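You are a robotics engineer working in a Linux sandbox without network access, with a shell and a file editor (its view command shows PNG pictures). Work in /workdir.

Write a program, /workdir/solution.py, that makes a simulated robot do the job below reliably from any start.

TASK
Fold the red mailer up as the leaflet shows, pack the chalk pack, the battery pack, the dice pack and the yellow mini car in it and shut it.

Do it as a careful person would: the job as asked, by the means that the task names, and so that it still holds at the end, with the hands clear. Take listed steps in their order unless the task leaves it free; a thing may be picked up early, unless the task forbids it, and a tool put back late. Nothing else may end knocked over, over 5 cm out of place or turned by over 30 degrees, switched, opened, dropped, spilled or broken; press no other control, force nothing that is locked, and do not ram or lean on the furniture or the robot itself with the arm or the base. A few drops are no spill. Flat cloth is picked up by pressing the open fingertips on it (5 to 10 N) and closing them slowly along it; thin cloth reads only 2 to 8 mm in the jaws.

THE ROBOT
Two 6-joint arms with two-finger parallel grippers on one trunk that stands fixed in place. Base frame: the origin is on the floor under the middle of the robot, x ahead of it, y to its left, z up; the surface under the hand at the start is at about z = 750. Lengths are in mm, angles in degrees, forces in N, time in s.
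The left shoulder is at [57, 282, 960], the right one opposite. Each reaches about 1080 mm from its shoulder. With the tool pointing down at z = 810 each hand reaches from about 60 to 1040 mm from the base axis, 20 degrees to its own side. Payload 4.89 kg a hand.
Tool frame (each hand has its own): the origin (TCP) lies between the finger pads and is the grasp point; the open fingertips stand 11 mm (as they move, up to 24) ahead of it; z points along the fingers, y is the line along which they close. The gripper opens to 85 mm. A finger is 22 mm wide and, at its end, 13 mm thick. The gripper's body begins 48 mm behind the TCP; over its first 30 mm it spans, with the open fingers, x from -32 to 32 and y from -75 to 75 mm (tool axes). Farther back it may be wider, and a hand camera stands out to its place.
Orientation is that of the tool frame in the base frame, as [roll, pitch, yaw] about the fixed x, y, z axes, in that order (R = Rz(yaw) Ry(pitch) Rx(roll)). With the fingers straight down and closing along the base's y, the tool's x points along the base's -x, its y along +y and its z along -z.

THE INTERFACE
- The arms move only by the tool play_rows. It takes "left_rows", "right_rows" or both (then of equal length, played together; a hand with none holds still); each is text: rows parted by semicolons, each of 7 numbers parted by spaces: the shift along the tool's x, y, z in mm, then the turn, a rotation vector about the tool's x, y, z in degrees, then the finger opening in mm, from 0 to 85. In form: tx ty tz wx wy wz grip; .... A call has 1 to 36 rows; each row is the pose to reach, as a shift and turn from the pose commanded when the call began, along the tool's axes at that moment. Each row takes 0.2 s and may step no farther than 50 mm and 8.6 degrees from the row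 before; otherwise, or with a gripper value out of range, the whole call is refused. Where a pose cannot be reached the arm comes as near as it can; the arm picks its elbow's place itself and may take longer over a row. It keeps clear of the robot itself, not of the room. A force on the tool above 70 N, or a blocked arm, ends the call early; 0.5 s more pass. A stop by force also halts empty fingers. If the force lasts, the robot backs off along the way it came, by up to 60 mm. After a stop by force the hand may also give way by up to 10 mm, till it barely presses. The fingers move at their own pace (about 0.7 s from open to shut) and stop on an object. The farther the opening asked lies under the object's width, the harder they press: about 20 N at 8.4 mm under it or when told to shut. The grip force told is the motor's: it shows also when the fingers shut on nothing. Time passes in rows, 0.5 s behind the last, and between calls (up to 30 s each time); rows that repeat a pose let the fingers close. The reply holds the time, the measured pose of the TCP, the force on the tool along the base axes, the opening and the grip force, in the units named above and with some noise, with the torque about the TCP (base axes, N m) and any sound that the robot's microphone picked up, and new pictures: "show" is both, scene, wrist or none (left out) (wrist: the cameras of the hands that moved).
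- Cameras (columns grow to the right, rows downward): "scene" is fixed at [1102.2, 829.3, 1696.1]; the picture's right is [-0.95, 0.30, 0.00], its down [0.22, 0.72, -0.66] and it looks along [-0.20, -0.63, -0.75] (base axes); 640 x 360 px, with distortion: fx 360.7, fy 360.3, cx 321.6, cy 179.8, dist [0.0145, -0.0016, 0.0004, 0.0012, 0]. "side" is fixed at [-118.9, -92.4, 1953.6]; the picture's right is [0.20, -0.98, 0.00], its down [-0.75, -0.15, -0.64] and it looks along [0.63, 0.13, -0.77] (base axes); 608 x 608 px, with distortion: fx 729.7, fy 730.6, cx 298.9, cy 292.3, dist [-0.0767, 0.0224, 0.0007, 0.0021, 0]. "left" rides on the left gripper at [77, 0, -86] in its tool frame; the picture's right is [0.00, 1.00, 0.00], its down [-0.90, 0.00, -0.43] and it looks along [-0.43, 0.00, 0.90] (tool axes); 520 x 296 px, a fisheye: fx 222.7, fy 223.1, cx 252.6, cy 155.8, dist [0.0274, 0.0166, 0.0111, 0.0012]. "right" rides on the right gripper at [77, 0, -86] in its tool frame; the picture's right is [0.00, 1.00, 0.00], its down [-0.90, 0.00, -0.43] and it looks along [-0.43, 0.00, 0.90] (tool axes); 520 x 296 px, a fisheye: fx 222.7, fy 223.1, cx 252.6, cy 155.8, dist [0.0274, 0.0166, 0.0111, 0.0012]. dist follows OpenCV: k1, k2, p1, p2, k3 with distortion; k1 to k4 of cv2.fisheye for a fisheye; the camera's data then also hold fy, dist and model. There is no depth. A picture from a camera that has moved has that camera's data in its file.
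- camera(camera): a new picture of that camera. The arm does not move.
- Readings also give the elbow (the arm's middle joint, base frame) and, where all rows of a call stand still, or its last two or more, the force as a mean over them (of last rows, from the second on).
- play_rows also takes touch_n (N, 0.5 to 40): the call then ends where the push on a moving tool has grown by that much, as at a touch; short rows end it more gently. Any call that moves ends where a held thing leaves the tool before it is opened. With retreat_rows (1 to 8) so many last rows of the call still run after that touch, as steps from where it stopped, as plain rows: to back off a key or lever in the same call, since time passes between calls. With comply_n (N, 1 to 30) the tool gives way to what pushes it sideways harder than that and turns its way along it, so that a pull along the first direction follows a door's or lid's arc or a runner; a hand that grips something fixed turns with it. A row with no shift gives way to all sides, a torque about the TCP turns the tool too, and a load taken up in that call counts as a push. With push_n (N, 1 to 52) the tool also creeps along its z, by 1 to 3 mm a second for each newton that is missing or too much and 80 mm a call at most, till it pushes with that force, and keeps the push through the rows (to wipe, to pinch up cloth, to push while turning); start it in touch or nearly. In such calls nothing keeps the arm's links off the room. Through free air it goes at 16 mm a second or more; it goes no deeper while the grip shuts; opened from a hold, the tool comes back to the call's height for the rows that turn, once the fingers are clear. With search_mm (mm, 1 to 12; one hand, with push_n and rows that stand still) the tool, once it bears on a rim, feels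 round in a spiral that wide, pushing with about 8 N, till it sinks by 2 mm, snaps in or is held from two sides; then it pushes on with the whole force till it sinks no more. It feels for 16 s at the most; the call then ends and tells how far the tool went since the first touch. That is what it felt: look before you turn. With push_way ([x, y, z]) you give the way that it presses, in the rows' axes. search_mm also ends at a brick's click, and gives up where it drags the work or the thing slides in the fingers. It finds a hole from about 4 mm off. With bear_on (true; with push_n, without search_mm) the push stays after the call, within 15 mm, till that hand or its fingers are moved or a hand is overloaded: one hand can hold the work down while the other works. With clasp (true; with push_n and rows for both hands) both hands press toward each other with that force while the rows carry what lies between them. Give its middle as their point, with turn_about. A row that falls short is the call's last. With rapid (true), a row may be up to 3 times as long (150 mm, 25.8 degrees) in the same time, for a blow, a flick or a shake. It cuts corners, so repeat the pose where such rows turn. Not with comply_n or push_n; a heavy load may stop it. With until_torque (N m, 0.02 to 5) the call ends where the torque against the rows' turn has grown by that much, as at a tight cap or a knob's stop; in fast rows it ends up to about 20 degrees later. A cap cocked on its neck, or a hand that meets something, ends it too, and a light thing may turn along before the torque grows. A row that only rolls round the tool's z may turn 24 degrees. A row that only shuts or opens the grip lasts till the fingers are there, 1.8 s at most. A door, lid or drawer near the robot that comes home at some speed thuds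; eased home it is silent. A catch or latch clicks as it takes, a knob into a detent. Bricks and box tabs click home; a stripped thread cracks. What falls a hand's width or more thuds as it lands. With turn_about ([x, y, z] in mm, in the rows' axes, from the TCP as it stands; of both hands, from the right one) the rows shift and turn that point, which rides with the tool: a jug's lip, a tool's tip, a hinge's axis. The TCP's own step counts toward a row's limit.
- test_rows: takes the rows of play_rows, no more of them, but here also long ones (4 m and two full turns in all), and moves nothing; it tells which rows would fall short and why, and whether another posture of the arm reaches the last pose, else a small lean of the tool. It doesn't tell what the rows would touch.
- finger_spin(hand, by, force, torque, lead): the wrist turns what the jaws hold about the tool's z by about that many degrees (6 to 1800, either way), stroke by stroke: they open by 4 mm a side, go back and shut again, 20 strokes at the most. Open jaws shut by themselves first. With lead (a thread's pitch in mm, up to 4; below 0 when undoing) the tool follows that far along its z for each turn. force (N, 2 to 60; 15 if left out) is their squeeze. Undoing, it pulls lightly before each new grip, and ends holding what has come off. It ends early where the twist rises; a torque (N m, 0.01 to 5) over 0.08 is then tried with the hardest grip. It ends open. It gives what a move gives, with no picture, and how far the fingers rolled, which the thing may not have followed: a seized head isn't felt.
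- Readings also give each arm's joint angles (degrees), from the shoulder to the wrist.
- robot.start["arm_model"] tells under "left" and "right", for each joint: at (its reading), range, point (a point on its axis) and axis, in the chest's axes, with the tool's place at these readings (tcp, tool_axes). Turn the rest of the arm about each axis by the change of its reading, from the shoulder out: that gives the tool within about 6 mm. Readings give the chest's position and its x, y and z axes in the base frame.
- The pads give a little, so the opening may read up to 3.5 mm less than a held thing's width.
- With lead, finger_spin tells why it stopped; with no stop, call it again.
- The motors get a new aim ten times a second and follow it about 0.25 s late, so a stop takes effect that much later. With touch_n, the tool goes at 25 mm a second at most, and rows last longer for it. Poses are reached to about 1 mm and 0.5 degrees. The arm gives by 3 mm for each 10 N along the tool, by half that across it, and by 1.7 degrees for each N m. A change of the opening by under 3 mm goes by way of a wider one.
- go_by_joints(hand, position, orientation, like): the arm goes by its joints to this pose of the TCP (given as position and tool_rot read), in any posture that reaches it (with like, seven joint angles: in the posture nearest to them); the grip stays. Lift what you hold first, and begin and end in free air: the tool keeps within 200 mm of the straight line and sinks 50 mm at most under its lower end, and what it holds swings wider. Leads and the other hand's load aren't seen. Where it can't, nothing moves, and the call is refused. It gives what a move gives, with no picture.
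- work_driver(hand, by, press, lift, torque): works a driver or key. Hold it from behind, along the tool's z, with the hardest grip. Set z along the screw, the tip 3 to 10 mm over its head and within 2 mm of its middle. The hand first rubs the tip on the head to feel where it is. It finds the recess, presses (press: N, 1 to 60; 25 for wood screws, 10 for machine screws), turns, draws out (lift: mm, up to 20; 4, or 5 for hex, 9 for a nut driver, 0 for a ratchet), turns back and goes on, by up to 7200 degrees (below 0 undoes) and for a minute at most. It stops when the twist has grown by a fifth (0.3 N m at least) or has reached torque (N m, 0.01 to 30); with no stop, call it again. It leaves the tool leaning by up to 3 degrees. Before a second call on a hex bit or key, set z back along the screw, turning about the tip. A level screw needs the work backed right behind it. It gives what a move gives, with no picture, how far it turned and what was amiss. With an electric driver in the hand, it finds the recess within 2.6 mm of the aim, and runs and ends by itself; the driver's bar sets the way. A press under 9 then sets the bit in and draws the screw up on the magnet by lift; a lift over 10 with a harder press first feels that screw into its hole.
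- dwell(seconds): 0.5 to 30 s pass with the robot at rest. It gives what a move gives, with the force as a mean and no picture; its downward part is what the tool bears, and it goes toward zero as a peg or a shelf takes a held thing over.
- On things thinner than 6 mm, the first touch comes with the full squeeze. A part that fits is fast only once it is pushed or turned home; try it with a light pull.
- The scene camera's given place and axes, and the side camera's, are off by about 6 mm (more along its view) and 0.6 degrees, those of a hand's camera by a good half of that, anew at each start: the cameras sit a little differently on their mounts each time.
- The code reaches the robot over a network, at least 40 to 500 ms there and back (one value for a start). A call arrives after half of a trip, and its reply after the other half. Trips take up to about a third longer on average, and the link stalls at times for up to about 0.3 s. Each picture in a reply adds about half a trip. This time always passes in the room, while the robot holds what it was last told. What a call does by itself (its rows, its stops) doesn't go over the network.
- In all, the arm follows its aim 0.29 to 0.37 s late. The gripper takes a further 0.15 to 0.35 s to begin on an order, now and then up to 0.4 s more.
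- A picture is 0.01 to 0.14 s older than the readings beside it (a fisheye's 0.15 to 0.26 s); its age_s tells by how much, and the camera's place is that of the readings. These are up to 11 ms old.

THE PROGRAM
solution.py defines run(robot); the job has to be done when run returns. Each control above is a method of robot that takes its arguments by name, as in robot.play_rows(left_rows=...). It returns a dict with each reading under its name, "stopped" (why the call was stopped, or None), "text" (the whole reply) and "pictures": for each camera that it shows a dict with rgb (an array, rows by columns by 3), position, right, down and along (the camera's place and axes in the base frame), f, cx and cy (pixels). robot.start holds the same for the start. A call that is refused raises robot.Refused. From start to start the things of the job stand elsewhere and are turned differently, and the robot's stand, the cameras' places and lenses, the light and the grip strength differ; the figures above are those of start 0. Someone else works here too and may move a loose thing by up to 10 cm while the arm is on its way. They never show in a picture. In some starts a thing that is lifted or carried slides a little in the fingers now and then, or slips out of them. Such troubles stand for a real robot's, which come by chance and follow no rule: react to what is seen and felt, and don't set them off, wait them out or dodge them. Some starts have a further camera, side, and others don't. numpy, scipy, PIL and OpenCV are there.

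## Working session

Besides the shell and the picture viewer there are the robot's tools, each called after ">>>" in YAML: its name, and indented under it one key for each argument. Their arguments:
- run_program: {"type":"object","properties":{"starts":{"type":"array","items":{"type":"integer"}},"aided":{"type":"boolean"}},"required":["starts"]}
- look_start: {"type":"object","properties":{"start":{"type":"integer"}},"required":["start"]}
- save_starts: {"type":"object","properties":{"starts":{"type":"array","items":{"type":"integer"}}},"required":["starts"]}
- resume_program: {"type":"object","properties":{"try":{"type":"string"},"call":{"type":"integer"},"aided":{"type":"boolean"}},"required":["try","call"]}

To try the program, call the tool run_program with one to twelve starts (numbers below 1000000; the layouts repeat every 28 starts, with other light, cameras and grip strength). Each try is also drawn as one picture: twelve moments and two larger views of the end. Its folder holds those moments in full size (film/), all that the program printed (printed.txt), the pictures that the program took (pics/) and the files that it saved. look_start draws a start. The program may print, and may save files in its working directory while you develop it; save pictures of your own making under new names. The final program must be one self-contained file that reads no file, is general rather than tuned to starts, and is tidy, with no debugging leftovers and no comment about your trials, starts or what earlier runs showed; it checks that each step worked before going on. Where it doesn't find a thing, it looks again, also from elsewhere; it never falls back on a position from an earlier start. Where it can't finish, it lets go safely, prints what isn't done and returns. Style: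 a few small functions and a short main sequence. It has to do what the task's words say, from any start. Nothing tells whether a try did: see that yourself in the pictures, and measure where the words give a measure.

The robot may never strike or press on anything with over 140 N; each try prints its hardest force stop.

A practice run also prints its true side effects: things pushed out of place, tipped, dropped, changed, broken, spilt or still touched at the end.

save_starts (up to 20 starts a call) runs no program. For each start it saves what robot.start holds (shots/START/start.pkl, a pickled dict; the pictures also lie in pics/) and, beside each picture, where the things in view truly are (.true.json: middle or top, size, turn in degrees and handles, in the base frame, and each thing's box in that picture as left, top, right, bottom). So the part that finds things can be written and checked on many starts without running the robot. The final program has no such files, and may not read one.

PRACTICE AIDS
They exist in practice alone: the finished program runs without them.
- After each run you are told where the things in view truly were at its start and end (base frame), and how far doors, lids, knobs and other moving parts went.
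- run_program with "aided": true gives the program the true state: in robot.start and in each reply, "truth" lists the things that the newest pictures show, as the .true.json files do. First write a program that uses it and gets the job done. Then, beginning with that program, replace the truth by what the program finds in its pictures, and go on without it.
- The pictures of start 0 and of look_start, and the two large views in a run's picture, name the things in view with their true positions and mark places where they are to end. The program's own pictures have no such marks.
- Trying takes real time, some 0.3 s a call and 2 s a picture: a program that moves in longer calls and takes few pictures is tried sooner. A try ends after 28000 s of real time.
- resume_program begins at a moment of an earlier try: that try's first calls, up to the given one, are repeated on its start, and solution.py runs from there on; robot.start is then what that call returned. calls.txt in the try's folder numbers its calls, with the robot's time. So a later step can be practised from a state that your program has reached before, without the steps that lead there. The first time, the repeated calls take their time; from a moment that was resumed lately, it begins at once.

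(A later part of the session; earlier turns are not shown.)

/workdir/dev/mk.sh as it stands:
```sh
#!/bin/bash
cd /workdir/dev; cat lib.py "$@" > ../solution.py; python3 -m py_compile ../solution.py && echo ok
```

```bash
cd /workdir; cat src/80_job.py src/dev.py src/fake.py; cat T.sh src/mk.sh
```

```text
# ---------------------------------------------------------------- the steps

class Step:
    """A step of the job: the ways to do it, the angles that it should leave and the least that will do."""

    def __init__(self, title, ways, result=(), least=()):
        self.title, self.ways, self.result, self.least = title, ways, dict(result), dict(least)

    def done(self, rig):
        return all(rig.mailer.angles[name] >= angle for name, angle in self.least.items())

    def attempt(self, rig, way):
        """Pin the mailer down with one hand and do the work with the other."""
        worker, holder = rig.hands[way.hand], rig.hands[OTHER[way.hand]]
        make_room(rig, holder.name, [rig.mailer.frame @ pose for pose in way.pin])
        holder.travel(way.pin[0])
        holder.look()
        try:
            holder.require(not holder.move(*way.pin[1:], touch_n=15), "something is in the way of the holding hand")
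            holder.arrive(way.pin[-1])
            holder.press(40, rows=8, keep=True)
            way.work(worker, rig.mailer)
        except Trouble:
            worker.back_out()
            raise
        finally:
            holder.ease_off()
            holder.arrive(*way.pin[-2::-1])


class Rolling(Step):
    """A step that is done once both tabs of a side wall have clicked home, which also fixes its angles."""

    def done(self, rig):
        locked = rig.heard.count("click") >= 2 and super().done(rig)
        if locked:
            rig.mailer.angles.update(self.result)
        return locked


class Packing(Step):
    """A step that puts one good in the mailer."""

    def __init__(self, good, names):
        work = doing(put_in, good=good)
        super().__init__(f"pack the {good.name}", [Way(name, work, None) for name in names])
        self.good, self.seeker = good, names[0]

    def done(self, rig):
        x, y, _ = rig.mailer.frame.inverse().apply(search(rig, self.seeker, self.good).middle)
        return abs(x) < WING_ROOT and abs(y) < HALF_DEPTH - 8

    def attempt(self, rig, way):
        hand, held = rig.hands[way.hand], None
        make_room(rig, way.hand, [rig.mailer.frame @ pose for pose in rehearse(way.work, rig.mailer)[0]])
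        try:
            held = pick_up(rig, way.hand, self.good)
            way.work(hand, rig.mailer)
        except Trouble:
            if held:
                put_back(hand, held)
            hand.back_out()
            raise


def doing(work, **settings):
    return lambda hand, mailer: work(hand, mailer, **settings)


def ways(*groups):
    """Every way to combine a hand, a piece of work and a pin for the other hand out of each group."""
    return [Way(name, work, held) for works, pins in groups for work in works for held in pins for name in HANDS]


def side_pins(s):
    bearing = 90 + 90 * s
    return [pin(-55 * s, -13, bearing, 10), pin(-55 * s, -13, bearing, 3), pin(-55 * s, -13, bearing + 40 * s, 14, -s * X)]


def wall_steps():
    def ears(end, angle):
        return {f"{side} {end} ear": angle for side in SIDE.values()}

    front = [([doing(raise_front, x=40 * s, camera=c * X, slant=slant * s) for slant in (0, -25) for c in BOTH],
              [pin(-40 * s, 10, 90 + s * aside, lean) for aside, lean in ((40, 30), (90, 25), (130, 30), (60, 12))])
             for s in BOTH]
    front += [([doing(raise_front, x=-23 * s, camera=s * X, slant=0)], [pin(-78 * s, 8, 90 + s * aside, 42) for aside in (60, 90, 115)])
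              for s in BOTH]
    back = [([doing(fold_back, s=s, camera=c * s * X) for c in BOTH],
             [pin(x * s, -30, -90, 42) for x in (30, -20)]) for s in BOTH]
    over = [([doing(fold_front, s=s)], [pin(-50 * s, 22, 90 + 90 * s, lean, -Y) for lean in (20, 30, 12)]) for s in BOTH]
    return [Step("raise the front wall", ways(*front), {"front wall": 47}, {"front wall": 28}),
            Step("fold the back wall", ways(*back), {"back wall": 88, "lid": -18, **ears("back", -41)}, {"back wall": 78}),
            Step("fold the front wall", ways(*over), {"front wall": 90, **ears("front", -33)}, {"front wall": 78})]


def side_steps():
    ears, sides, wings = [], [], []
    for s, side in SIDE.items():
        pair, wing = (f"{side} front ear", f"{side} back ear"), f"{side} lid wing"
        ears.append(Step(f"fold the {side} ears", ways(([doing(fold_ears, s=s)], side_pins(s))),
                         dict.fromkeys((*pair, "front wall", "back wall"), 88), dict.fromkeys(pair, 65)))
        sides.append(Rolling(f"roll the {side} side wall", ways(([doing(roll_side, s=s)], side_pins(s))),
                             {f"{side} outer wall": 90, f"{side} wall top": 92, f"{side} inner wall": 88},
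                             {f"{side} outer wall": 75}))
        wings.append(Step(f"fold the {side} lid wing", ways(([doing(fold_wing, s=s)], [lid_stop(s)])),
                          {wing: 94, "lid": -18}, {wing: 75}))
    return ears + sides[::-1] + wings


def tuck_step():
    groups = [([doing(fold_tuck, x=35 * s, camera=s * X)], [pin(-50 * s, -15, 90 + 90 * s, lean, -Y) for lean in (10, 20)])
              for s in BOTH]
    return Step("crease the tuck flap", ways(*groups), {"tuck flap": 58, "lid": -28}, {"tuck flap": 42})


def packing_steps(room):
    """A step for each good, to be done by a hand that reaches the whole board."""
    board = on_table(*room.board)

    def reach(name):
        return max(posture(name, [board @ tips(vec(0, y, 10), axes(-Z, s * X)) for y in (-130, 0, 130)]).slack.min() for s in BOTH)

    names = sorted(HANDS, key=reach, reverse=True)
    return [Packing(good, names[:1 + (reach(names[1]) > PLENTY)]) for good in GOODS]


def shut_step():
    groups = [([doing(shut_lid, x=x * s, camera=-s * X) for x in (40, 0)], [wall_pin(s)]) for s in BOTH]
    return Step("shut the lid", ways(*groups), {"lid": 90, "tuck flap": 90}, {"lid": 84, "tuck flap": 76})


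# ---------------------------------------------------------------- moving the mailer

def front_wall_grips(mailer):
    """Poses before and on the front wall, from which the fingers can pinch it."""
    along = -Y * cos(mailer.angles["front wall"]) + Z * sin(mailer.angles["front wall"])
    grips = [tips(vec(x * s, -HALF_DEPTH, CARD / 2) + along * 30, axes(-along * cos(slant) - s * X * sin(slant), c * s * X))
             for s in BOTH for x, slant, c in ((35, 0, 1), (35, 0, -1), (45, 30, -1))]
    return [[grip.backed(85).opened(30), grip] for grip in grips]


def flat_grips():
    """Poses over and on the flat base, from which the open fingertips can drag it."""
    grips = [tips(vec(0, 10, CARD + 4), axes(-Z, heading(bearing)), 85) for bearing in (0, 90, 180, 270)]
    return [[grip.shifted(Z * 100), grip] for grip in grips]


def slide(rig, name, poses, track, flat):
    """Take the mailer along a track of places with one grip."""
    hand, (before, grip) = rig.hands[name], poses
    hand.require(norm(track[0, :2] - rig.mailer.place[:2]) < 25, "the mailer has gone astray")
    make_room(rig, name, [on_table(*place) @ pose for pose in poses for place in track])
    hand.travel(before)
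    hand.look()
    places = smoothed(np.vstack([rig.mailer.place, track[1:]]))
    try:
        if flat:
            hand.arrive(grip)
            hand.press(9)
            hand.move(*(on_table(*place) @ hand.here for place in places), frame=WORLD, push_n=9)
            rig.mailer.place = places[-1]
        else:
            hand.move(grip.opened(30))
            hand.grip(0, hold=3)
            hand.require(1 < hand.opening < 8, "the fingers missed the front wall")
            hand.move(*(on_table(*place) @ grip.shifted(Z * 1.5) for place in places), frame=WORLD)
            rig.mailer.place = places[-1]
            hand.move(grip, grip.opened(before.grip), hold=2)
        hand.arrive(before)
    except Trouble:
        hand.back_out()
        raise


def move_mailer(rig, steps, at_least):
    """Slide the mailer to where the coming steps fit: by its front wall or, while that is flat, by pressing on it."""
    flat = rig.mailer.angles["front wall"] < 28
    grips = list(itertools.product(HANDS, flat_grips() if flat else front_wall_grips(rig.mailer)))
    turns = [0] if flat else np.arange(-180, 180, 10)
    for i, ((name, poses), track) in enumerate(slide_route(rig, steps, grips, turns, at_least)):
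        if i:
            survey(rig)
        slide(rig, name, poses, track, flat)


# ---------------------------------------------------------------- the job

def carry_out(rig, steps):
    """Work at the first of the steps, in one way after another, till it is seen to be done."""
    step, tried, rig.heard = steps[0], [], ""
    for round_ in range(12):
        if step.done(rig):
            return
        fitting = sorted(ways_that_fit(rig, step), key=tried.count)
        try:
            if fitting and round_ % 4 < 3:
                tried.append(fitting[0])
                step.attempt(rig, fitting[0])
            else:
                move_mailer(rig, steps, 50 if fitting else 1)
        except Trouble as trouble:
            print(f"{step.title}: {trouble}")
        survey(rig, step.result if tried else ())
    if not step.done(rig):
        raise Trouble("it has failed too often")


def run(robot):
    rig, steps = Rig(robot), [*wall_steps(), *side_steps(), tuck_step()]
    try:
        get_bearings(rig)
        steps += [*packing_steps(rig.room), shut_step()]
        while steps:
            carry_out(rig, steps)
            steps.pop(0)
        print("The mailer is folded, packed and shut.")
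    except (Trouble, robot.Refused) as trouble:
        print(f"Giving up, as {trouble}.  Not done: {'; '.join(step.title for step in steps)}.")
        for hand in rig.hands.values():
            with contextlib.suppress(Trouble, robot.Refused):
                hand.back_out()

# ================================================================ development overlay
import builtins, pickle, traceback
np.set_printoptions(precision=1, suppress=True, linewidth=200)
LOG, TR = open('log.txt', 'w'), open('trace.txt', 'w')
def log(*a, **k): builtins.print(*a, **k, file=LOG, flush=True)
TRUTH = {}
_call = Rig.call
NCALL = [0]
def _traced(self, control, **a):
    r = _call(self, control, **a); NCALL[0] += 1
    for t in r.get('truth') or []: TRUTH[t['name']] = t
    if 'left_wrist_force' in r:
        import sys
        f = sys._getframe(1); names = []
        while f:
            if f.f_code.co_name not in ('play', 'move', 'arrive', 'travel', 'grip', 'press', 'wait', 'ease_off'): names.append('%s:%d' % (f.f_code.co_name, f.f_lineno)); break
            f = f.f_back
        F = self.mailer.frame; s = '%d %.0f %s' % (NCALL[0], r['time_s'], names[0])
        for h in self.hands.values():
            m = F.inverse() @ h.measured(); tip = m.p + m.R[:, 2] * finger_length(min(85, h.opening))
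            s += ' %s%s %s F%s g%.1f' % ('*' if h.name + '_rows' in a else '', h.name[0].upper(), tip, F.R.T @ h.reading('wrist_force'), h.opening)
        notes = [l[:160] for l in r['text'].split('\n') if not l.startswith(('time_s', 'left_', 'right_', 'chest', 'stops so', 'hardest')) and 'joints allow' not in l and 'changed by as much' not in l and l.strip()]
        TR.write(re.sub(r' +', ' ', s) + ' ' + ' | '.join(notes) + '\n'); TR.flush()
    return r
Rig.call = _traced
def short(angles): return ' '.join('%s=%.0f' % (''.join(w[0] for w in k.split()), v) for k, v in angles.items() if abs(v) > 1.5)
def true_mailer():
    t = TRUTH['red mailer']
    return Mailer([*t['centre'][:2], t['yaw']], {n: TRUTH['red mailer ' + n]['now'] for n in list(PANELS)[1:] if 'red mailer ' + n in TRUTH})

REC = []
def snap(self):
    for c in ('scene', 'side') + HANDS:
        try: self.rig.call('camera', camera=c)
        except Exception: pass
    if 'red mailer' in TRUTH: m = true_mailer(); log('  snap', NCALL[0], m.place, short({k: v for k, v in m.angles.items() if 'lid' in k or 'tuck' in k or k == 'front wall'}))
Hand.snap = snap; Rehearsal.snap = Rehearsal.nothing
_shoot = shoot
def shoot(rig, cameras=CAMERAS):
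    v = _shoot(rig, cameras)
    REC.append(dict(call=NCALL[0], cameras=list(cameras), aims={n: (h.measured().p, h.measured().R, h.opening) for n, h in rig.hands.items()}, truth=dict(TRUTH), place=rig.mailer.place.copy(), angles=dict(rig.mailer.angles), mounts={k: m.copy() for k, m in rig.mounts.items()}, room=rig.room and (rig.room.table, rig.room.leaflet, rig.room.board), pics=[{k: x for k, x in w.lens.items() if k != 'rgb'} for w in v]))
    pickle.dump(REC, open('looks.pkl', 'wb'))
    return v
_measure = measure
def measure(rig, views, expected):
    import sys, time
    t0 = time.process_time(); share = _measure(rig, views, expected); m = rig.mailer
    s = '  %s #%d c%d %s sh%.2f %.0fs %s' % (sys._getframe(2).f_code.co_name if sys._getframe(1).f_code.co_name == 'look' else 'survey', len(REC) - 1, NCALL[0], m.place.round(), share, time.process_time() - t0, short({k: m.angles[k] for k in expected}))
    if 'red mailer' in TRUTH:
        t = true_mailer(); e = m.place - t.place; e[2] = wrap(e[2])
        s += ' ERR %s' % e + (' tilt %s' % TRUTH['red mailer']['tilt'] if TRUTH['red mailer']['tilt'] else '') + ' TRUE ' + short({k: v + 1e-3 * 0 for k, v in t.angles.items() if k in expected or abs(v - m.angles[k]) > 7})
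    log(re.sub(r' +', ' ', s)); return share
_search = search
def search(rig, name, good):
    p = _search(rig, name, good); t = TRUTH.get(good.name)
    log('  search #%d' % (len(REC) - 1), good.name, p.middle[:2].round(), 'in box', rig.mailer.frame.inverse().apply(p.middle)[:2].round(), 'w%.0f' % p.width, t and ('ERR %s %.0f' % (p.middle[:2] - t['centre'][:2], wrap(2 * (p.yaw - t['yaw'])) / 2))); return p
def _logged(cls):
    f = cls.attempt
    def attempt(self, rig, way):
        log(self.title.upper(), 'way', self.ways.index(way), way.hand, 'c%d t%.0f' % (NCALL[0], rig.readings['time_s']))
        try: f(self, rig, way)
        except Trouble as e: log('  TROUBLE', e, 'c%d' % NCALL[0]); raise
        finally:
            if rig.heard.strip(): log('  ', rig.heard.strip())
    cls.attempt = attempt
_logged(Step); _logged(Packing)
_move = move_mailer
def move_mailer(rig, steps, at_least):
    log('MOVE c%d t%.0f' % (NCALL[0], rig.readings['time_s']))
    try: _move(rig, steps, at_least)
    except Trouble as e: log('  TROUBLE', e); raise
    log('  to', rig.mailer.place)
_run = run
def run(robot):
    try: _run(robot)
    except Exception: log(traceback.format_exc()); print('CRASH')
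    import resource; log('END cpu %.0f mem %.0f' % (resource.getrusage(0).ru_utime, resource.getrusage(0).ru_maxrss / 1e3))
# kinematic stand-in for the robot: checks the program's logic offline
import pickle,json,glob,numpy as np
from scipy.spatial.transform import Rotation as Rot
def truth(s):
    T={}
    for f in glob.glob(f'/workdir/shots/{s}/pics/*true.json'):
        for t in json.load(open(f))['things']: T[t['name']]=t
    return T
class Fake:
    class Refused(Exception): pass
    def __init__(s,n):
        s.start=pickle.load(open(f'/workdir/shots/{n}/start.pkl','rb')); s.start['truth']=list(truth(n).values()); s.s={k:v for k,v in s.start.items() if k not in('truth',)}; s.s['text']=''; s.s['stopped']=None
    def play_rows(s,**a):
        for h in('left','right'):
            if h+'_rows' in a:
                rows=np.array([[float(v) for v in r.split()] for r in a[h+'_rows'].split(';')]); assert len(rows)<=36
                Rs=Rot.from_rotvec(np.vstack([[0,0,0],rows[:,3:6]]),degrees=True); assert np.degrees((Rs[:-1].inv()*Rs[1:]).magnitude()).max()<8.6
                assert np.linalg.norm(np.diff(np.vstack([[0,0,0],rows[:,:3]]),axis=0),axis=1).max()<50
                R=Rot.from_euler('xyz',s.s[h+'_tool_rot'],True); touch=a.get('touch_n',99)<10; r=rows[3 if touch and len(rows)>3 else -1]
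                s.s[h+'_position']=np.array(s.s[h+'_position'])+R.apply(r[:3]); s.s[h+'_tool_rot']=(R*Rot.from_rotvec(r[3:6],degrees=True)).as_euler('xyz',True); s.s[h+'_opening']=r[6]
                s.s['time_s']+=.2*len(rows)+.8
        return dict(s.s,stopped='touch' if touch else None)
    def dwell(s,seconds): s.s['time_s']+=seconds; return dict(s.s)
    def camera(s,camera): return dict(s.s)
#!/bin/bash
# T.sh RUN_START from to [width]
awk -v a=$2 -v b=$3 '$1>=a&&$1<=b' /workdir/runs/$1/trace.txt | grep -v shoot | cut -c1-${4:-200}
#!/bin/bash
cd /workdir/src; cat [1-9]*.py "$@" > ../solution.py; python3 -m py_compile ../solution.py && echo ok $(wc -l < ../solution.py)
```

```bash
cd /workdir; cat src/50_seeing.py
```

```text
# ---------------------------------------------------------------- pictures

class View:
    """One picture: how it maps to space, where it is red and where the robot or the leaflet hides things."""

    sights = {}

    def __init__(self, rig, camera, picture):
        self.camera, self.lens, self.mount = camera, picture, rig.mounts[camera]
        self.given = Pose(picture["position"], np.c_[picture["right"], picture["down"], picture["along"]])
        rgb = cv2.GaussianBlur(picture["rgb"].astype(np.float32), (0, 0), .6) + 2
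        pixels = rgb[::4, ::4].reshape(-1, 3)
        grey = pixels[pixels.max(1) < 1.5 * pixels.min(1)]
        self.rgb = rgb / np.median(grey[grey.sum(1) >= np.median(grey.sum(1))], 0)
        r, g, b = self.rgb.transpose(2, 0, 1)
        self.redness = r - (g + b) / 2
        red = (r > 1.5 * g) & (r > 1.5 * b) & (g < 1.35 * b)
        red &= ndimage.binary_erosion(red) | (self.redness > .55 * ndimage.maximum_filter(self.redness, 3))
        self.hidden, near_robot = self.robot_masks(rig)
        dark = (self.rgb.max(2) < np.where(near_robot, .45, .15)) & ~red
        self.card = np.where(red, 1, np.where(self.hidden | ndimage.binary_dilation(dark), 0, -1)).astype(np.float32)
        if rig.room:
            self.mask_leaflet(rig.room.leaflet)

    @property
    def pose(self):
        return self.given @ Pose(self.mount[:3], turn(self.mount[3:], 1.0))

    def project(self, points):
        x, y, z = np.moveaxis(self.pose.inverse().apply(points), -1, 0)
        k = self.lens["dist"]
        if self.lens["model"] == "fisheye":
            radius = np.hypot(x, y) + 1e-9
            angle = np.arctan2(radius, z)
            scale = angle * np.polyval([*k[::-1], 1], angle * angle) / radius
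            u, v = x * scale, y * scale
        else:
            x, y = np.clip(np.array([x, y]) / np.maximum(z, 1), -2, 2)
            square = x * x + y * y
            scale = np.polyval([k[4], k[1], k[0], 1], square) + 2 * (k[2] * y + k[3] * x)
            u, v = x * scale + k[3] * square, y * scale + k[2] * square
        return np.stack([self.lens["f"] * u + self.lens["cx"], self.lens["fy"] * v + self.lens["cy"]], -1)

    def rays(self, pixels=None):
        """The direction in which these pixels look, or all; none beyond the picture."""
        if self.camera not in self.sights:
            lens, (rows, columns) = self.lens, np.indices(self.rgb.shape[:2])
            flat = np.stack([(columns - lens["cx"]) / lens["f"], (rows - lens["cy"]) / lens["fy"]], -1)
            undistort = cv2.fisheye.undistortPoints if lens["model"] == "fisheye" else cv2.undistortPoints
            flat = undistort(flat.reshape(-1, 1, 2), np.eye(3), np.array(lens["dist"], float)).reshape(flat.shape)
            self.sights[self.camera] = unit(np.dstack([flat, np.ones(rows.shape)])).transpose(2, 0, 1).astype(np.float32)
        parts = [part if pixels is None else read_off(part, pixels) for part in self.sights[self.camera]]
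        return np.stack(parts, -1) @ self.pose.R.T.astype(np.float32)

    def robot_masks(self, rig):
        """Where the picture shows the arms, and where it might."""
        def cover(balls, radii):
            balls = (balls - self.pose.p).astype(np.float32)
            mask = (rays @ balls.T > np.sqrt(np.maximum(0, dot(balls, balls) - radii ** 2))).any(-1)
            return cv2.resize(mask.astype(np.uint8), self.rgb.shape[1::-1], interpolation=cv2.INTER_NEAREST) > 0

        rays, sure, maybe = self.rays()[::2, ::2], False, False
        for name, hand in rig.hands.items():
            balls = posture(name, [hand.measured().opened(min(hand.opening, 85))]).balls[0, 0]
            if name == self.camera:
                sure, maybe = sure | cover(balls[TOOL][:4], TOOL_RADII[:4]), maybe | cover(balls[TOOL][:6], TOOL_RADII[:6] + 25)
            else:
                sure, maybe = sure | cover(balls, RADII + 6), maybe | cover(balls, RADII + 35)
            sure |= cover(SHOULDER[name] - np.outer((0, 70, 140), Z), np.full(3, 80))
        return sure, maybe

    def mask_leaflet(self, leaflet):
        x, y = pierce(leaflet_sheet(leaflet), self.pose.p, self.rays())
        self.card[(abs(x) < SHEET[0] / 2 + 8) & (abs(y) < SHEET[1] / 2 + 8)] = 0

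    def sample(self, image, points):
        """What a map of this picture holds where it shows the points."""
        return read_off(image, self.project(points))


def read_off(image, pixels):
    return ndimage.map_coordinates(image, np.moveaxis(pixels[..., ::-1], -1, 0), order=1)


def pierce(plane, eye, rays):
    """Where rays from the eye meet the xy plane of a pose, in its axes; far out where they miss it."""
    eye, rays = plane.inverse().apply(eye), rays @ plane.R
    reach = -eye[2] / np.where(rays[..., 2] * eye[2] < 0, rays[..., 2], -1e-9 * eye[2])
    return eye[0] + reach * rays[..., 0], eye[1] + reach * rays[..., 1]


def best_place(score, around, span, step):
    """The place (x, y, yaw) that scores best and its score: first on a grid, then on finer ones."""
    span, step = vec(*span), vec(*step)
    for _ in range(3):
        offsets = [np.arange(-(half // stride), half // stride + 1) * stride for half, stride in zip(span, step)]
        places = around + np.array(list(itertools.product(*offsets)))
        scores = np.hstack([score(places[i:i + 1000]) for i in range(0, len(places), 1000)])
        around, span, step = places[scores.argmax()], np.minimum(span, step * 1.01), step / 3
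    return around, scores.max()


def contrast(view, image, inner, outer, limit):
    """A score for places: by how much a map is higher at the inner points of a thing than at the outer ones."""
    def score(places):
        inside, outside = (view.sample(image, placed(points, places)) for points in (inner, outer))
        return np.clip(np.where(inside * outside == 0, 0, inside - outside), -limit, limit).mean(-1) / limit
    return score


def rim_pairs(size, gaps):
    """Points just inside and just outside the rim of a rectangle."""
    rim, out = rim_of([(s * size[0] / 2, t * size[1] / 2) for s, t in ((1, 1), (-1, 1), (-1, -1), (1, -1))], 40)
    return (np.vstack([rim + s * gap * out for gap in gaps]) for s in (-1, 1))


# ---------------------------------------------------------------- finding the room

CELL = 5.0
PLAN = np.stack(np.meshgrid(np.arange(0, 1400, CELL), np.arange(-1000, 1200, CELL), TABLE), -1)[:, :, 0]


def find_blank(view):
    """The place of the flat blank: the largest red patch on the plane of the table, within the arms' reach."""
    patches, count = ndimage.label((view.sample(view.card, PLAN) > 0) & (norm(PLAN[..., :2] - (100, 0)) < 1000))
    if not count:
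        raise Trouble("nothing red is in view")
    middle = PLAN[patches == np.bincount(patches.ravel())[1:].argmax() + 1].mean(0)
    place, score = best_place(overlap([view], Mailer()), vec(*middle[:2], 0), (120, 120, 180), (15, 15, 9))
    if score < .6:
        raise Trouble("no flat blank is in view")
    return place


def edge_map(views):
    """For each cell of the table's plane, the edge that the views show there, as the square of its normal."""
    edges, count = 0, 1
    for view in views:
        pixels = view.project(PLAN)
        plain = ndimage.binary_erosion(read_off(view.card, pixels) < -.99)
        for channel in np.log(view.rgb).transpose(2, 0, 1):
            down, across = np.gradient(read_off(channel, pixels))
            slope = across + 1j * down
            edges = edges + plain * slope ** 2 / (abs(slope) ** 2 + .04 ** 2)
        count = count + plain
    return edges / count


def find_table(views, blank):
    """The place of the table's front edge: a long straight edge before the blank, with another a table's depth behind."""
    edges, line = edge_map(views), np.arange(-600, 600, 12)[:, None] * X

    def place(guesses):
        return np.c_[blank[:2] - guesses[:, :1] * heading(guesses[:, 2] + 90)[:, :2], guesses[:, 2]]

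    def score(guesses):
        points = placed(np.vstack([line, line + DEPTH * Y]), place(guesses))
        found = read_off(edges, (points - PLAN[0, 0])[..., :2] / CELL).mean(-1)
        return -(found * np.exp(-2j * np.radians(guesses[:, 2]))).real

    facing = atan(blank[1], blank[0]) - 90
    return place(best_place(score, vec(DEPTH / 2, 0, facing), (DEPTH / 2 - 30, 0, 90), (6, 1, 1))[0][None])[0]


def in_all(scores):
    return lambda places: sum(score(places) for score in scores)


def on_the_table(table, what, scores, swing, step):
    """The place on the table that scores best."""
    def place(guesses):
        return np.c_[placed(at_height(guesses[:, :2], 0), table[None])[0, :, :2], guesses[:, 2] + table[2]]

    guess, best = best_place(lambda guesses: in_all(scores)(place(guesses)), vec(0, DEPTH / 2, 0),
                             (800, DEPTH / 2 - 40, swing), (24, 24, step))
    if best < .3:
        raise Trouble(f"the {what} is not in view")
    return place(guess[None])[0]


def leaflet_score(view, blank):
    """A score for places of the leaflet, whose paper is warmer in colour than wall and table."""
    warm = np.clip(np.log(view.rgb[..., 0] / view.rgb[..., 2]), -.1, .2) + 1
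    warm[shows(view, Mailer(blank), view.rays()) | view.hidden | (view.rgb.max(2) < .15)] = 0
    return contrast(view, warm, *(LEANING_SHEET.apply(points) for points in rim_pairs(SHEET, (6, 22))), .1)


def board_score(view):
    r, g, b = view.rgb.transpose(2, 0, 1)
    wood = np.where(view.hidden | (view.card > 0), 0, 1 + (g > 1.2 * b) * (r > g) * 1.0)
    return contrast(view, wood, *(points + BOARD[2] * Z for points in rim_pairs(BOARD, (6, 20))), 1)


def find_room(views, blank):
    table = find_table(views, blank)
    leaflet = on_the_table(table, "leaflet", [leaflet_score(view, blank) for view in views], 35, 7)
    for view in views:
        view.mask_leaflet(leaflet)
    return Room(table, leaflet, on_the_table(table, "board", [board_score(view) for view in views], 90, 12))


# ---------------------------------------------------------------- measuring the mailer

Outline = namedtuple("Outline", "points panels errors slopes due")


def overlap(views, mailer):
    """A score for places: how much of the mailer would lie where the pictures are red."""
    points = mailer.points(COARSE)
    return lambda places: np.mean([view.sample(view.card, placed(points, places)).mean(-1) for view in views], 0)


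def faces_toward(view, mailer):
    """The pose of that face of each panel which the camera sees."""
    frame, eye = mailer.frame, view.pose.p
    poses = {name: frame @ pose for name, pose in folded(mailer.angles).items()}
    return {name: pose.backed(-CARD * ((eye - pose.p) @ pose.R[:, 2] > 0)) for name, pose in poses.items()}


def shows(view, mailer, rays, names=PANELS):
    """Which of the rays meet one of these panels."""
    met, eye, faces = np.zeros(rays.shape[:-1], bool), view.pose.p, faces_toward(view, mailer)
    for name in names:
        spots = np.stack([*pierce(faces[name], eye, rays), np.ones(met.shape)], -1)
        met |= (spots @ BOUNDS[name].T).max(-1) < 0
    return met


def outline_errors(view, mailer, reach):
    """Points of the mailer's outline that the view shows, each with its panel and how far off the seen edge is.

    Also gives, for each point, by how much a shift of it would lessen that error.  Errors are in
    multiples of what is usual.
    """
    faces = faces_toward(view, mailer)
    points = np.vstack([faces[name].apply(RIMS[name][0]) for name in PANELS])
    outward = np.vstack([RIMS[name][1] @ faces[name].R.T for name in PANELS])
    panel = np.repeat(np.arange(len(PANELS)), [len(RIMS[name][0]) for name in PANELS])
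    normals = np.array([face.R[:, 2] for face in faces.values()])[panel]
    pixels = view.project(points)
    slopes = np.stack([view.project(points + axis) - pixels for axis in (X, Y, Z)], 1)
    across = unit(dot(slopes.swapaxes(1, 2), np.cross(normals, outward)[:, None])[:, ::-1] * (1, -1) + 1e-9)
    slopes = dot(slopes, across[:, None])
    sense = np.sign(dot(slopes, outward))[:, None]
    across, slopes = across * sense, slopes * sense

    def beside(offsets):
        return pixels[:, None] + across[:, None] * offsets[..., None]

    probes = beside(np.maximum(1, norm(slopes))[:, None] * vec(-1.5, 1.5, 4))
    rays = view.rays(probes)
    outlined = (shows(view, mailer, rays) == (True, False, False)).all(1) & (norm(rays).min(1) > .9)
    offsets = np.arange(-reach, reach + .1, .5)
    red = read_off(view.card, beside(offsets)) > .5
    ends = np.where(red[:, :-1] & ~red[:, 1:], abs(offsets[:-1]), np.inf)
    around = offsets[ends.argmin(1), None] + np.linspace(-2.5, 2.5, 11)
    card, redness = read_off(view.card, beside(around)), read_off(view.redness, beside(around))
    good = outlined & np.isfinite(ends.min(1)) & (card[:, :2].min(1) > .9) & (card[:, -2:].max(1) < -.9)
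    share = (redness - redness[:, -1:]) / np.maximum(redness[:, :1] - redness[:, -1:], .02)
    errors = around[:, 0] + .5 * share.clip(0, 1.1).sum(1) - .25
    usual = np.hypot(.6, .7 * norm(slopes))
    due = outlined & (abs(read_off(view.card, beside(vec(-2, 2)))).min(1) > .9)
    return Outline(points[good], panel[good], (errors / usual)[good], (slopes / usual[:, None])[good], (due | good).sum())


def linearised(view, mailer, reach):
    """Outline errors, and how they change with the place, the creases and the mounts of the cameras."""
    points, panel, errors, slopes, _ = outline_errors(view, mailer, reach)
    frame, poses, camera = mailer.frame, folded(mailer.angles), view.pose

    def turning(axis, pivot):
        return dot(slopes, np.cross(np.radians(axis), points - pivot))

    columns = [slopes[:, 0], slopes[:, 1], turning(Z, frame.p)]
    for name in CREASES:
        pose, moved = frame @ poses[name], np.isin(panel, [list(PANELS).index(far) for far in carried_by(name)])
        columns.append(moved * turning(pose.R @ np.cross(PANELS[name].out, Z), pose.apply(PANELS[name].hinge + Z * CARD / 2)))
    mount = np.array([*(-slopes @ axis for axis in camera.R.T), *(-turning(axis, camera.p) for axis in camera.R.T)])
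    columns += [column * (name == view.camera) for name in CAMERAS for column in mount]
    return errors, np.array(columns).T


def fit_outline(views, mailer, doubt, mounts=None, reaches=(8, 5, 3, 3)):
    """Move the mailer till its outline lies on the pictures' red edges.

    The doubt says how far each crease may be off.  Mounts that are given are set right in the same go.
    """
    mount_doubt = np.hstack([vec(6, 6, 9, .6, .6, .6) * (1 if name == "scene" else .55) for name in CAMERAS])
    spread = np.r_[40, 40, 15, [doubt[name] for name in CREASES], mount_doubt * (1 if mounts else 1e-4)]
    gone = np.zeros(len(spread))
    for reach in reaches:
        errors, slopes = (np.concatenate(parts) for parts in zip(*(linearised(view, mailer, reach) for view in views)))
        step, weights = 0 * gone, np.ones(len(errors))
        for scale in (4, 2, 1, 1, 1):
            weighted = slopes.T * weights / 4
            step = np.linalg.solve(weighted @ slopes + np.diag(spread ** -2.), weighted @ errors - gone / spread ** 2)
            weights = 1 / (1 + ((errors - slopes @ step) / scale) ** 2) ** 2
        gone += step
        mailer.place = mailer.place + step[:3]
        mailer.angles = {name: mailer.angles[name] + change for name, change in zip(CREASES, step[3:])}
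        for name, change in zip(CAMERAS if mounts else (), step[-18:].reshape(3, 6)):
            mounts[name] += change


def agreement(views, mailer):
    """The share of the mailer's outline that the pictures bear out."""
    outlines = [outline_errors(view, mailer, 4) for view in views]
    return sum((abs(outline.errors) < 2).sum() for outline in outlines) / (10 + sum(outline.due for outline in outlines))


def scan_crease(views, mailer, name):
    """The angle of a crease at which its panels best explain the red that the rest leaves unexplained."""
    moving, poses, now = carried_by(name), folded(mailer.angles), mailer.angles[name]
    crease = mailer.frame @ poses[name] @ Pose(PANELS[name].hinge + Z * CARD / 2, np.eye(3))
    relative = {far: crease.inverse() @ mailer.frame @ poses[far] for far in moving}
    angles = np.r_[now, np.arange(0 if PANELS[name].parent == "base" else -72, 125, 6)]
    spins = (crease.R @ turn(np.cross(PANELS[name].out, Z), angles - now)).swapaxes(1, 2)
    points = crease.p + np.vstack([relative[far].apply(FINE[far]) for far in moving]) @ spins
    normals = np.vstack([np.tile(relative[far].R[:, 2], (len(FINE[far]), 1)) for far in moving]) @ spins
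    area = 0
    for view in views:
        rays = unit(points - view.pose.p)
        bare = ~shows(view, mailer, rays, [other for other in PANELS if other not in moving])
        area = area + 64 * (view.sample(view.card, points) * bare * abs(dot(rays, normals))).sum(1)
    return angles[np.argmax(area - 250 * (angles != now) - 4 * abs(angles - now))]


def misfit(views, mailer):
    """The area that is red in the pictures but not in the model, or the other way round."""
    middle, area = mailer.frame.apply(vec(0, 60, 30)), 0
    for view in views:
        rays, card = view.rays()[::3, ::3], view.card[::3, ::3]
        near = (card != 0) & (norm(np.cross(rays, middle - view.pose.p)) < 450)
        wrong = shows(view, mailer, rays[near]) != (card[near] > 0)
        area += wrong.sum() * (3 * norm(middle - view.pose.p) / view.lens["f"]) ** 2
    return area


def measure_mailer(views, guesses, loose):
    """The mailer as the pictures show it, and how well they agree with it.

    Earlier guesses and simpler readings of the pictures are kept unless a later one fits clearly better.
    """
    def fitted(guess, scan):
        mailer = guess.bent({})
        doubt = {name: 10 if name in loose else 3 if abs(angle) > 3 else .5 for name, angle in guess.angles.items()}
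        for _ in range(2 if scan else 0):
            for name in loose:
                mailer.angles[name] = scan_crease(views, mailer, name)
        fit_outline(views, mailer, doubt)
        return mailer

    def searched(guess):
        return Mailer(best_place(overlap(views, guess), guess.place, (140, 140, 40), (20, 20, 10))[0], guess.angles)

    best, least, share = None, np.inf, 0
    for starts in (guesses, map(searched, guesses)):
        for guess, scan in itertools.product(starts, (False, True)[:1 + bool(loose)]):
            mailer = fitted(guess, scan)
            area = misfit(views, mailer)
            if area < least - 700:
                best, least, share = mailer, area, agreement(views, mailer)
        if share > .55:
            break
    return best, share


# ---------------------------------------------------------------- finding the goods

Good = namedtuple("Good", "name size colour set_down shove_to")
Spot = namedtuple("Spot", "middle yaw width")
GOODS = (Good("chalk pack", (74, 33, 17), lambda r, g, b: (g > 1.25 * r) & (g > 1.15 * b), -30, -61),
         Good("battery pack", (54, 31, 17), lambda r, g, b: (b > 1.3 * g) & (r > 1.1 * g) & (b > r), 0, -28),
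         Good("dice pack", (68, 20, 19), lambda r, g, b: (b > 1.45 * g) & (g > 1.15 * r), 20, -2),
         Good("yellow mini car", (68, 29, 21), lambda r, g, b: (g > 2.3 * b) & (g < r) & (r < 1.45 * g), 40, None))


def spot_good(view, room, good):
    """Where this view shows a good on the table or the board, or None."""
    def on_level(pixels, floor):
        level = Pose(Z * (TABLE + floor + .65 * good.size[2]), np.eye(3))
        return np.stack([*pierce(level, view.pose.p, view.rays(pixels)), np.full(len(pixels), TABLE)], -1)

    coloured = good.colour(*view.rgb.transpose(2, 0, 1)) & (view.rgb.max(2) > .2)
    patches, _ = ndimage.label(ndimage.binary_dilation(coloured, iterations=2))
    best = (.3, None)
    for label, box in enumerate(ndimage.find_objects(patches), 1):
        pixels = (np.argwhere(coloured[box] & (patches[box] == label)) + (box[0].start, box[1].start))[:, ::-1] * 1.0
        middle = on_level(pixels.mean(0)[None], BOARD[2])
        if len(pixels) < 10 or not -12 < on_table(*room.table).inverse().apply(middle[0])[1] < DEPTH:
            continue
        on_board = block(on_table(*room.board), BOARD).distance(middle)[0] < 0
        centre, sides, angle = cv2.minAreaRect(on_level(pixels, BOARD[2] * on_board)[:, :2].astype(np.float32))
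        ratios = np.sort(sides)[::-1] / good.size[:2] + 1e-6
        likeness = np.prod(np.minimum(ratios, 1 / ratios))
        if likeness > best[0]:
            best = (likeness, Spot(vec(*centre, TABLE), angle + 90 * (sides[1] > sides[0]), min(sides)))
    return best[1]
```

```bash
cd /workdir; ls runs | tail -20; cat runs/051_start28/log.txt | cut -c1-220 | tail -75
```

```text
043_start75
044_start19
044_start47
046_start1
046_start17
046_start19
046_start22
047_start2
048_start2
049_start2
050_start1
050_start2
050_start5
050_start8
051_start28
051_start29
051_start31
051_start35
051_start36
051_start51
 shut_lid #151 c1077 [728. -79. 71.] sh0.88 3s l=9 ERR [ 0.5 -1.2 0.1] TRUE l=3 llw=74
  snap 1084 [758. -87.  86.] fw=90 l=28 tf=65 rlw=93 llw=70
  snap 1089 [759. -87.  86.] fw=90 l=26 tf=112 rlw=93 llw=65
  snap 1094 [760. -87.  86.] fw=90 l=28 tf=89 rlw=93 llw=62
  snap 1100 [762. -86.  87.] fw=90 l=28 tf=67 rlw=93 llw=58
  TROUBLE the right arm was stopped: stopped in row 6 (right hand): the force on the tool passed its limit at 75 N (the readings are from after the stop); the commanded pose is now the measured one c1105
 survey #152 c1113 [772. -86. 89.] sh0.94 2s l=11 tf=62 ERR [ 1.6 -0.5 0.1] TRUE l=6 tf=65 llw=70
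MOVE c1113 t2200
 slide #153 c1118 [772. -85. 89.] sh0.76 1s ERR [ 1.7 -0.5 -0.1] TRUE llw=70
  to [731.6 -65.5  69.1]
 survey #154 c1130 [733. -66. 69.] sh0.89 3s l=11 tf=61 ERR [-0.2 -0.9 -0. ] TRUE l=5 tf=65 llw=70
SHUT THE LID way 3 right c1130 t2243
 attempt #155 c1136 [733. -65. 69.] sh0.85 1s ERR [ 0.2 -0.4 -0. ] TRUE llw=70
 shut_lid #156 c1144 [733. -65. 69.] sh0.84 3s l=9 ERR [ 0.3 -0.4 -0.1] TRUE l=5 llw=70
  snap 1151 [754. -73.  80.] fw=90 l=28 tf=65 rlw=93 llw=65
  snap 1156 [754. -72.  80.] fw=90 l=26 tf=119 rlw=93 llw=63
  snap 1161 [757. -73.  82.] fw=90 l=28 tf=98 rlw=93 llw=60
  snap 1171 [761. -73.  83.] fw=90 l=28 tf=69 rlw=93 llw=54
  TROUBLE the right arm was stopped: stopped in row 3 (right hand): the force on the tool passed its limit at 78 N (the readings are from after the stop); the commanded pose is now the measured one c1178
 survey #157 c1186 [774. -73. 88.] sh0.95 3s l=11 tf=65 ERR [ 1.4 -1. -0.4] TRUE l=6 tf=69 llw=70
MOVE c1186 t2331
 slide #158 c1191 [774. -73. 88.] sh0.77 1s ERR [ 1.4 -1. -0.5] TRUE llw=70
  to [ 754.4 -133.    67.6]
 survey #159 c1203 [ 754. -134. 68.] sh0.90 3s l=11 tf=66 ERR [ 0.5 0.1 -0.5] TRUE l=5 tf=69 llw=70
SHUT THE LID way 1 right c1203 t2380
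 attempt #160 c1209 [ 754. -134. 68.] sh0.86 1s ERR [ 0.3 -0.2 -0.5] TRUE llw=70
 shut_lid #161 c1217 [ 754. -134. 67.] sh0.86 3s l=8 ERR [ 0.2 -0.3 -0.6] TRUE l=5 llw=70
  snap 1224 [ 780. -143.   80.] fw=90 l=28 tf=69 rlw=93 llw=64
  snap 1229 [ 781. -143.   81.] fw=90 l=27 tf=115 rlw=93 llw=62
  snap 1234 [ 782. -143.   81.] fw=90 l=28 tf=85 rlw=93 llw=60
  snap 1239 [ 783. -143.   82.] fw=90 l=28 tf=69 rlw=93 llw=56
  TROUBLE the right arm was stopped: stopped in row 6 (right hand): the force on the tool passed its limit at 75 N (the readings are from after the stop); the commanded pose is now the measured one c1244
 survey #162 c1251 [ 804. -144. 85.] sh0.95 7s l=10 tf=65 ERR [ 1.3 -1.1 -0.6] TRUE l=6 tf=68 llw=70
MOVE c1251 t2458
 slide #163 c1256 [ 872. -120. 85.] sh0.71 2s ERR [ 2.1 -1.2 -0.6] TRUE l=27 tf=141 llw=64
  TROUBLE the mailer has moved
 survey #164 c1262 [ 871. -120. 85.] sh0.95 3s l=10 tf=81 ERR [ 2.5 -0.5 0.3] TRUE l=4 tf=84 llw=70
MOVE c1262 t2496
Traceback (most recent call last):
  File "solution.py", line 1866, in run
    try: _run(robot)
         ~~~~^^^^^^^
  File "solution.py", line 1783, in run
    carry_out(rig, steps)
    ~~~~~~~~~^^^^^^^^^^^^
  File "solution.py", line 1769, in carry_out
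    move_mailer(rig, steps, 50 if fitting else 1)
    ~~~~~~~~~~~^^^^^^^^^^^^^^^^^^^^^^^^^^^^^^^^^^
  File "solution.py", line 1861, in move_mailer
    try: _move(rig, steps, at_least)
         ~~~~~^^^^^^^^^^^^^^^^^^^^^^
  File "solution.py", line 1749, in move_mailer
    for i, ((name, poses), track) in enumerate(slide_route(rig, steps, grips, turns, at_least)):
                                               ~~~~~~~~~~~^^^^^^^^^^^^^^^^^^^^^^^^^^^^^^^^^^^^
  File "solution.py", line 1147, in slide_route
    nodes = [best_next_place(rig, steps, listed, np.where(too_near, np.inf, effort[:len(listed)]))]
             ~~~~~~~~~~~~~~~^^^^^^^^^^^^^^^^^^^^^^^^^^^^^^^^^^^^^^^^^^^^^^^^^^^^^^^^^^^^^^^^^^^^^^
  File "solution.py", line 1102, in best_next_place
    live = live[lies_clear(rig.room, step, mailer, places[live]) > 12]
                ~~~~~~~~~~^^^^^^^^^^^^^^^^^^^^^^^^^^^^^^^^^^^^^^
  File "solution.py", line 1086, in lies_clear
    return np.minimum(*(room.mailer_margin(shape, places) for shape in (mailer, mailer.bent(step.result))))
           ~~~~~~~~~~^^^^^^^^^^^^^^^^^^^^^^^^^^^^^^^^^^^^^^^^^^^^^^^^^^^^^^^^^^^^^^^^^^^^^^^^^^^^^^^^^^^^^^
  File "solution.py", line 1086, in <genexpr>
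    return np.minimum(*(room.mailer_margin(shape, places) for shape in (mailer, mailer.bent(step.result))))
                        ~~~~~~~~~~~~~~~~~~^^^^^^^^^^^^^^^
  File "solution.py", line 382, in mailer_margin
    return np.hstack([margin(places[i:i + 500]) for i in range(0, len(places), 500)])
           ~~~~~~~~~^^^^^^^^^^^^^^^^^^^^^^^^^^^^^^^^^^^^^^^^^^^^^^^^^^^^^^^^^^^^^^^^^
ValueError: need at least one array to concatenate

END cpu 340 mem 172
```

```bash
cd /workdir; head -150 runs/051_start28/log.txt | cut -c1-170 | grep -v "^ *attempt\|^ *nip\|^ *scoop\|^ *slide" | head -120
```

```text
RAISE THE FRONT WALL way 32 left c24 t43
 survey #10 c60 [ 791. 227. -136.] sh0.98 3s fw=47 ERR [0.2 0.4 0.3] TRUE fw=48
MOVE c60 t114
  to [791.2  87.4 -35.7]
 survey #12 c79 [791. 88. -36.] sh0.97 1s ERR [ 0.9 -0.3 0.3] TRUE 
FOLD THE BACK WALL way 10 left c79 t166
 fold_back #16 c113 [791. 88. -35.] sh0.81 3s bw=18 l=10 ERR [-0.2 0.5 -0.2] TRUE bw=17 l=11
 survey #17 c126 [791. 88. -35.] sh0.97 3s bw=93 l=-17 rbe=-43 lbe=-42 ERR [ 0.7 0.7 -0. ] TRUE bw=93 l=-17 rbe=-41 lbe=-41
FOLD THE FRONT WALL way 3 right c126 t257
  TROUBLE something is in the way of the holding hand c134
 survey #19 c140 [796. 89. -32.] sh0.95 2s fw=47 rfe=20 ERR [ 0.9 -0.5 -0.3] TRUE fw=47
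FOLD THE FRONT WALL way 1 right c140 t282
 fold_front #21 c153 [796. 89. -32.] sh0.87 1s ERR [ 0.1 0.1 -0.3] TRUE 
 survey #22 c165 [796. 90. -32.] sh0.95 2s fw=92 rfe=-34 lfe=-38 ERR [ 0.5 -0.2 0. ] TRUE fw=93 rfe=-36 lfe=-36
MOVE c165 t340
  to [ 756.5  -50.2 -102. ]
 survey #24 c182 [ 758. -50. -102.] sh0.97 0s ERR [-0.3 -0.3 -0.1] TRUE bw=84
FOLD THE RIGHT EARS way 1 right c182 t382
 fold_ears #26 c195 [ 758. -50. -102.] sh0.85 1s ERR [ 0.2 -0.1 -0.2] TRUE bw=84
 fold_ears #27 c204 [ 759. -50. -102.] sh0.87 0s ERR [-0.2 -0.4 -0.3] TRUE bw=84 rfe=89
 survey #28 c216 [ 759. -51. -102.] sh0.97 2s rfe=88 rbe=85 fw=88 bw=85 ERR [ 0.4 -0.5 -0.4] TRUE fw=87 bw=86 rfe=89 rbe=87
FOLD THE LEFT EARS way 0 left c216 t447
 fold_ears #30 c229 [ 760. -50. -103.] sh0.91 0s ERR [ 0.8 0.2 -0.5] TRUE 
 fold_ears #31 c238 [ 760. -50. -102.] sh0.91 0s ERR [ 0.3 0.4 -0.4] TRUE lfe=89
 survey #32 c250 [ 761. -50. -102.] sh0.96 2s lfe=88 lbe=85 fw=91 bw=85 ERR [ 0.6 -0.1 -0.3] TRUE fw=88 bw=87 lfe=89 lbe=87
ROLL THE LEFT SIDE WALL way 0 left c250 t511
 roll_side #36 c282 [ 762. -50. -102.] sh0.86 2s low=46 liw=11 ERR [-0.4 0.2 -0.1] TRUE low=46 liw=9
 roll_side #37 c287 [ 762. -50. -102.] sh0.85 1s ERR [-0.1 0.3 -0. ] TRUE 
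   heard: click, click
 survey #38 c305 [ 763. -50. -102.] sh0.95 2s low=87 lwt=95 liw=90 ERR [ 0.5 0.6 -0.1] TRUE low=90 lwt=91 liw=88
ROLL THE RIGHT SIDE WALL way 1 right c305 t598
 roll_side #42 c337 [ 763. -52. -102.] sh0.79 2s row=45 riw=12 ERR [-0.8 -0.8 -0.1] TRUE row=46 riw=9
 roll_side #43 c342 [ 763. -52. -102.] sh0.79 1s ERR [-0.7 -0.9 0. ] TRUE 
   heard: click, click
 survey #44 c360 [ 764. -52. -102.] sh0.96 2s row=88 rwt=94 riw=88 ERR [ 0.9 -0.7 -0.3] TRUE row=90 rwt=92 riw=88
MOVE c360 t690
  to [723.9  68.3  57.7]
 survey #46 c379 [724. 68. 58.] sh0.88 1s ERR [ 1.2 1. -0.4] TRUE 
FOLD THE RIGHT LID WING way 0 left c379 t746
 fold_wing #48 c392 [723. 68. 58.] sh0.56 1s ERR [-0.7 -0.4 -0.2] TRUE 
 survey #49 c407 [723. 68. 57.] sh0.88 2s rlw=92 l=-20 ERR [ 1.3 -0.1 0.5] TRUE l=-20 rlw=94
FOLD THE LEFT LID WING way 1 right c407 t807
 fold_wing #51 c421 [737. 55. 55.] sh0.64 1s ERR [3.1 1.5 0.2] TRUE l=-44
  TROUBLE the mailer has moved c424
 survey #52 c431 [736. 55. 55.] sh0.90 3s l=-22 ERR [2.1 0.9 0.1] TRUE l=-24
FOLD THE LEFT LID WING way 1 right c431 t855
 fold_wing #54 c445 [754. 44. 55.] sh0.73 1s ERR [ 2.6 1.6 -0.2] TRUE l=-51
  TROUBLE the mailer has moved c448
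 survey #55 c455 [752. 43. 55.] sh0.91 2s llw=-2 l=-28 ERR [ 2.4 0.5 -0.3] TRUE l=-29
FOLD THE LEFT LID WING way 1 right c455 t904
 fold_wing #57 c469 [768. 34. 55.] sh0.72 0s ERR [ 2.3 0.8 -0.1] TRUE l=-50
  TROUBLE the mailer has moved c472
 survey #58 c479 [767. 34. 55.] sh0.87 2s l=-29 ERR [ 2. 0.6 -0.2] TRUE l=-29
MOVE c479 t953
  to [687.  113.6  54.8]
 survey #60 c497 [687. 114. 55.] sh0.89 2s llw=-2 l=-28 ERR [ 0.4 -0. 0.6] TRUE l=-29
FOLD THE LEFT LID WING way 1 right c497 t998
 fold_wing #62 c511 [707. 107. 55.] sh0.70 1s ERR [2.4 1.8 0.1] TRUE l=-51
  TROUBLE the mailer has moved c514
 survey #63 c521 [706. 107. 55.] sh0.90 2s llw=-2 l=-29 ERR [ 2.9 0.5 -0. ] TRUE l=-29
FOLD THE LEFT LID WING way 1 right c521 t1047
 fold_wing #65 c535 [724. 99. 55.] sh0.68 0s ERR [ 3. 1.6 -0.5] TRUE l=-52
  TROUBLE the mailer has moved c538
 survey #66 c545 [723. 98. 55.] sh0.90 2s llw=-2 l=-30 ERR [ 2.7 0.3 -0.6] TRUE l=-29
FOLD THE LEFT LID WING way 1 right c545 t1095
 fold_wing #68 c559 [740. 89. 56.] sh0.72 1s ERR [2.1 0.7 0.1] TRUE l=-52
  TROUBLE the mailer has moved c562
 survey #69 c569 [739. 89. 56.] sh0.91 3s llw=-2 l=-29 ERR [ 2.3 0.5 -0.1] TRUE l=-29
MOVE c569 t1143
  to [679.3  68.5 125.9]
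 survey #71 c586 [680. 68. 126.] sh0.91 3s l=-28 ERR [ 0.6 -0.2 -0.2] TRUE l=-29
FOLD THE LEFT LID WING way 1 right c586 t1185
 fold_wing #73 c599 [680. 69. 126.] sh0.79 1s ERR [ 0.8 0.8 -0.5] TRUE 
 survey #74 c615 [676. 71. 121.] sh0.92 2s llw=59 l=-27 ERR [ 1.4 -0.6 -0.2] TRUE l=-29 llw=59
FOLD THE LEFT LID WING way 1 right c615 t1249
 fold_wing #76 c628 [676. 72. 121.] sh0.79 1s ERR [ 1.1 0.9 -0.2] TRUE 
 survey #77 c642 [675. 74. 116.] sh0.91 2s llw=86 l=-27 ERR [ 1.1 -0.4 -0.5] TRUE l=-29 llw=87
CREASE THE TUCK FLAP way 2 left c642 t1310
 fold_tuck #79 c656 [685. 60. 113.] sh0.85 3s l=-26 ERR [-1.1 -1. 0. ] TRUE l=-29
  TROUBLE the mailer has moved c658
 survey #80 c665 [686. 59. 113.] sh0.92 3s tf=-2 l=-25 ERR [ 0.6 0.4 -0.2] TRUE l=-28
MOVE c665 t1360
  to [745.6 -40.6  62.8]
 survey #82 c683 [747. -40. 63.] sh0.94 3s l=-26 ERR [-0.8 -0.4 -0.1] TRUE l=-28
CREASE THE TUCK FLAP way 7 right c683 t1412
 fold_tuck #84 c697 [759. -28. 66.] sh0.84 3s l=-26 ERR [ 0.3 0.2 -0.3] TRUE l=-28
  TROUBLE the mailer has moved c699
 survey #85 c706 [759. -28. 66.] sh0.94 3s l=-25 ERR [ 1.3 -0.6 -0.1] TRUE l=-28
MOVE c706 t1464
  to [719.3 -87.6  55.9]
 survey #87 c724 [720. -87. 56.] sh0.93 2s l=-26 ERR [ 0.9 -1.1 -0.2] TRUE l=-28
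CREASE THE TUCK FLAP way 5 right c724 t1512
 fold_tuck #89 c738 [721. -85. 56.] sh0.82 3s l=-27 ERR [-1.1 -1. 0.1] TRUE l=-28
 survey #90 c755 [722. -85. 56.] sh0.93 2s tf=59 l=-26 ERR [ 0.1 -0.8 0.2] TRUE l=-29 tf=59
  search #91 chalk pack [ 491. -147.] in box [-180.  158.] w38 ERR [ 0.6 -1. ] -1
PACK THE CHALK PACK way 1 right c757 t1583
  search #93 chalk pack [ 491. -147.] in box [-180.  157.] w33 ERR [ 1.4 -1.1] 0
  search #94 chalk pack [ 489. -147.] in box [-182.  159.] w34 ERR [-1.4 -1.4] -0
 put_in #95 c775 [722. -85. 56.] sh0.87 1s ERR [ 0.3 -0.6 0.2] TRUE 
 survey #96 c788 [723. -85. 56.] sh0.95 0s ERR [ 0.8 -0.6 0.3] TRUE 
  search #99 chalk pack [ 688. -132.] in box [-59.   3.] w33 ERR [ 0.9 -2. ] 1
  search #101 battery pack [528. -88.] in box [-111.  160.] w32 ERR [-0.2 -0.4] -0
PACK THE BATTERY PACK way 1 right c801 t1660
  search #102 battery pack [528. -86.] in box [-109.  161.] w34 ERR [0.5 1.7] -1
  search #103 battery pack [526. -88.] in box [-112.  161.] w31 ERR [-1.6 -0.4] 1
  TROUBLE something is in the way of the battery pack c810
 survey #104 c816 [728. -85. 58.] sh0.95 0s ERR [ 0.9 -0.7 -0.2] TRUE 
  search #105 battery pack [528. -89.] in box [-110.  167.] w32 ERR [ 0.5 -0.6] 1
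PACK THE BATTERY PACK way 1 right c818 t1685
  search #106 battery pack [529. -86.] in box [-107.  167.] w32 ERR [1.  1.8] -0
  search #107 battery pack [527. -89.] in box [-110.  168.] w32 ERR [-1.3 -0.6] -0
 put_in #108 c833 [772. -85. 65.] sh0.85 1s ERR [ 0. -1.2 0.4] TRUE 
  TROUBLE the mailer has moved c839
 survey #109 c845 [772. -85. 65.] sh0.95 0s ERR [ 0.2 -1.1 0.4] TRUE 
  search #110 battery pack [529. -90.] in box [-106.  219.] w32 ERR [ 0.9 -1.1] 1
```

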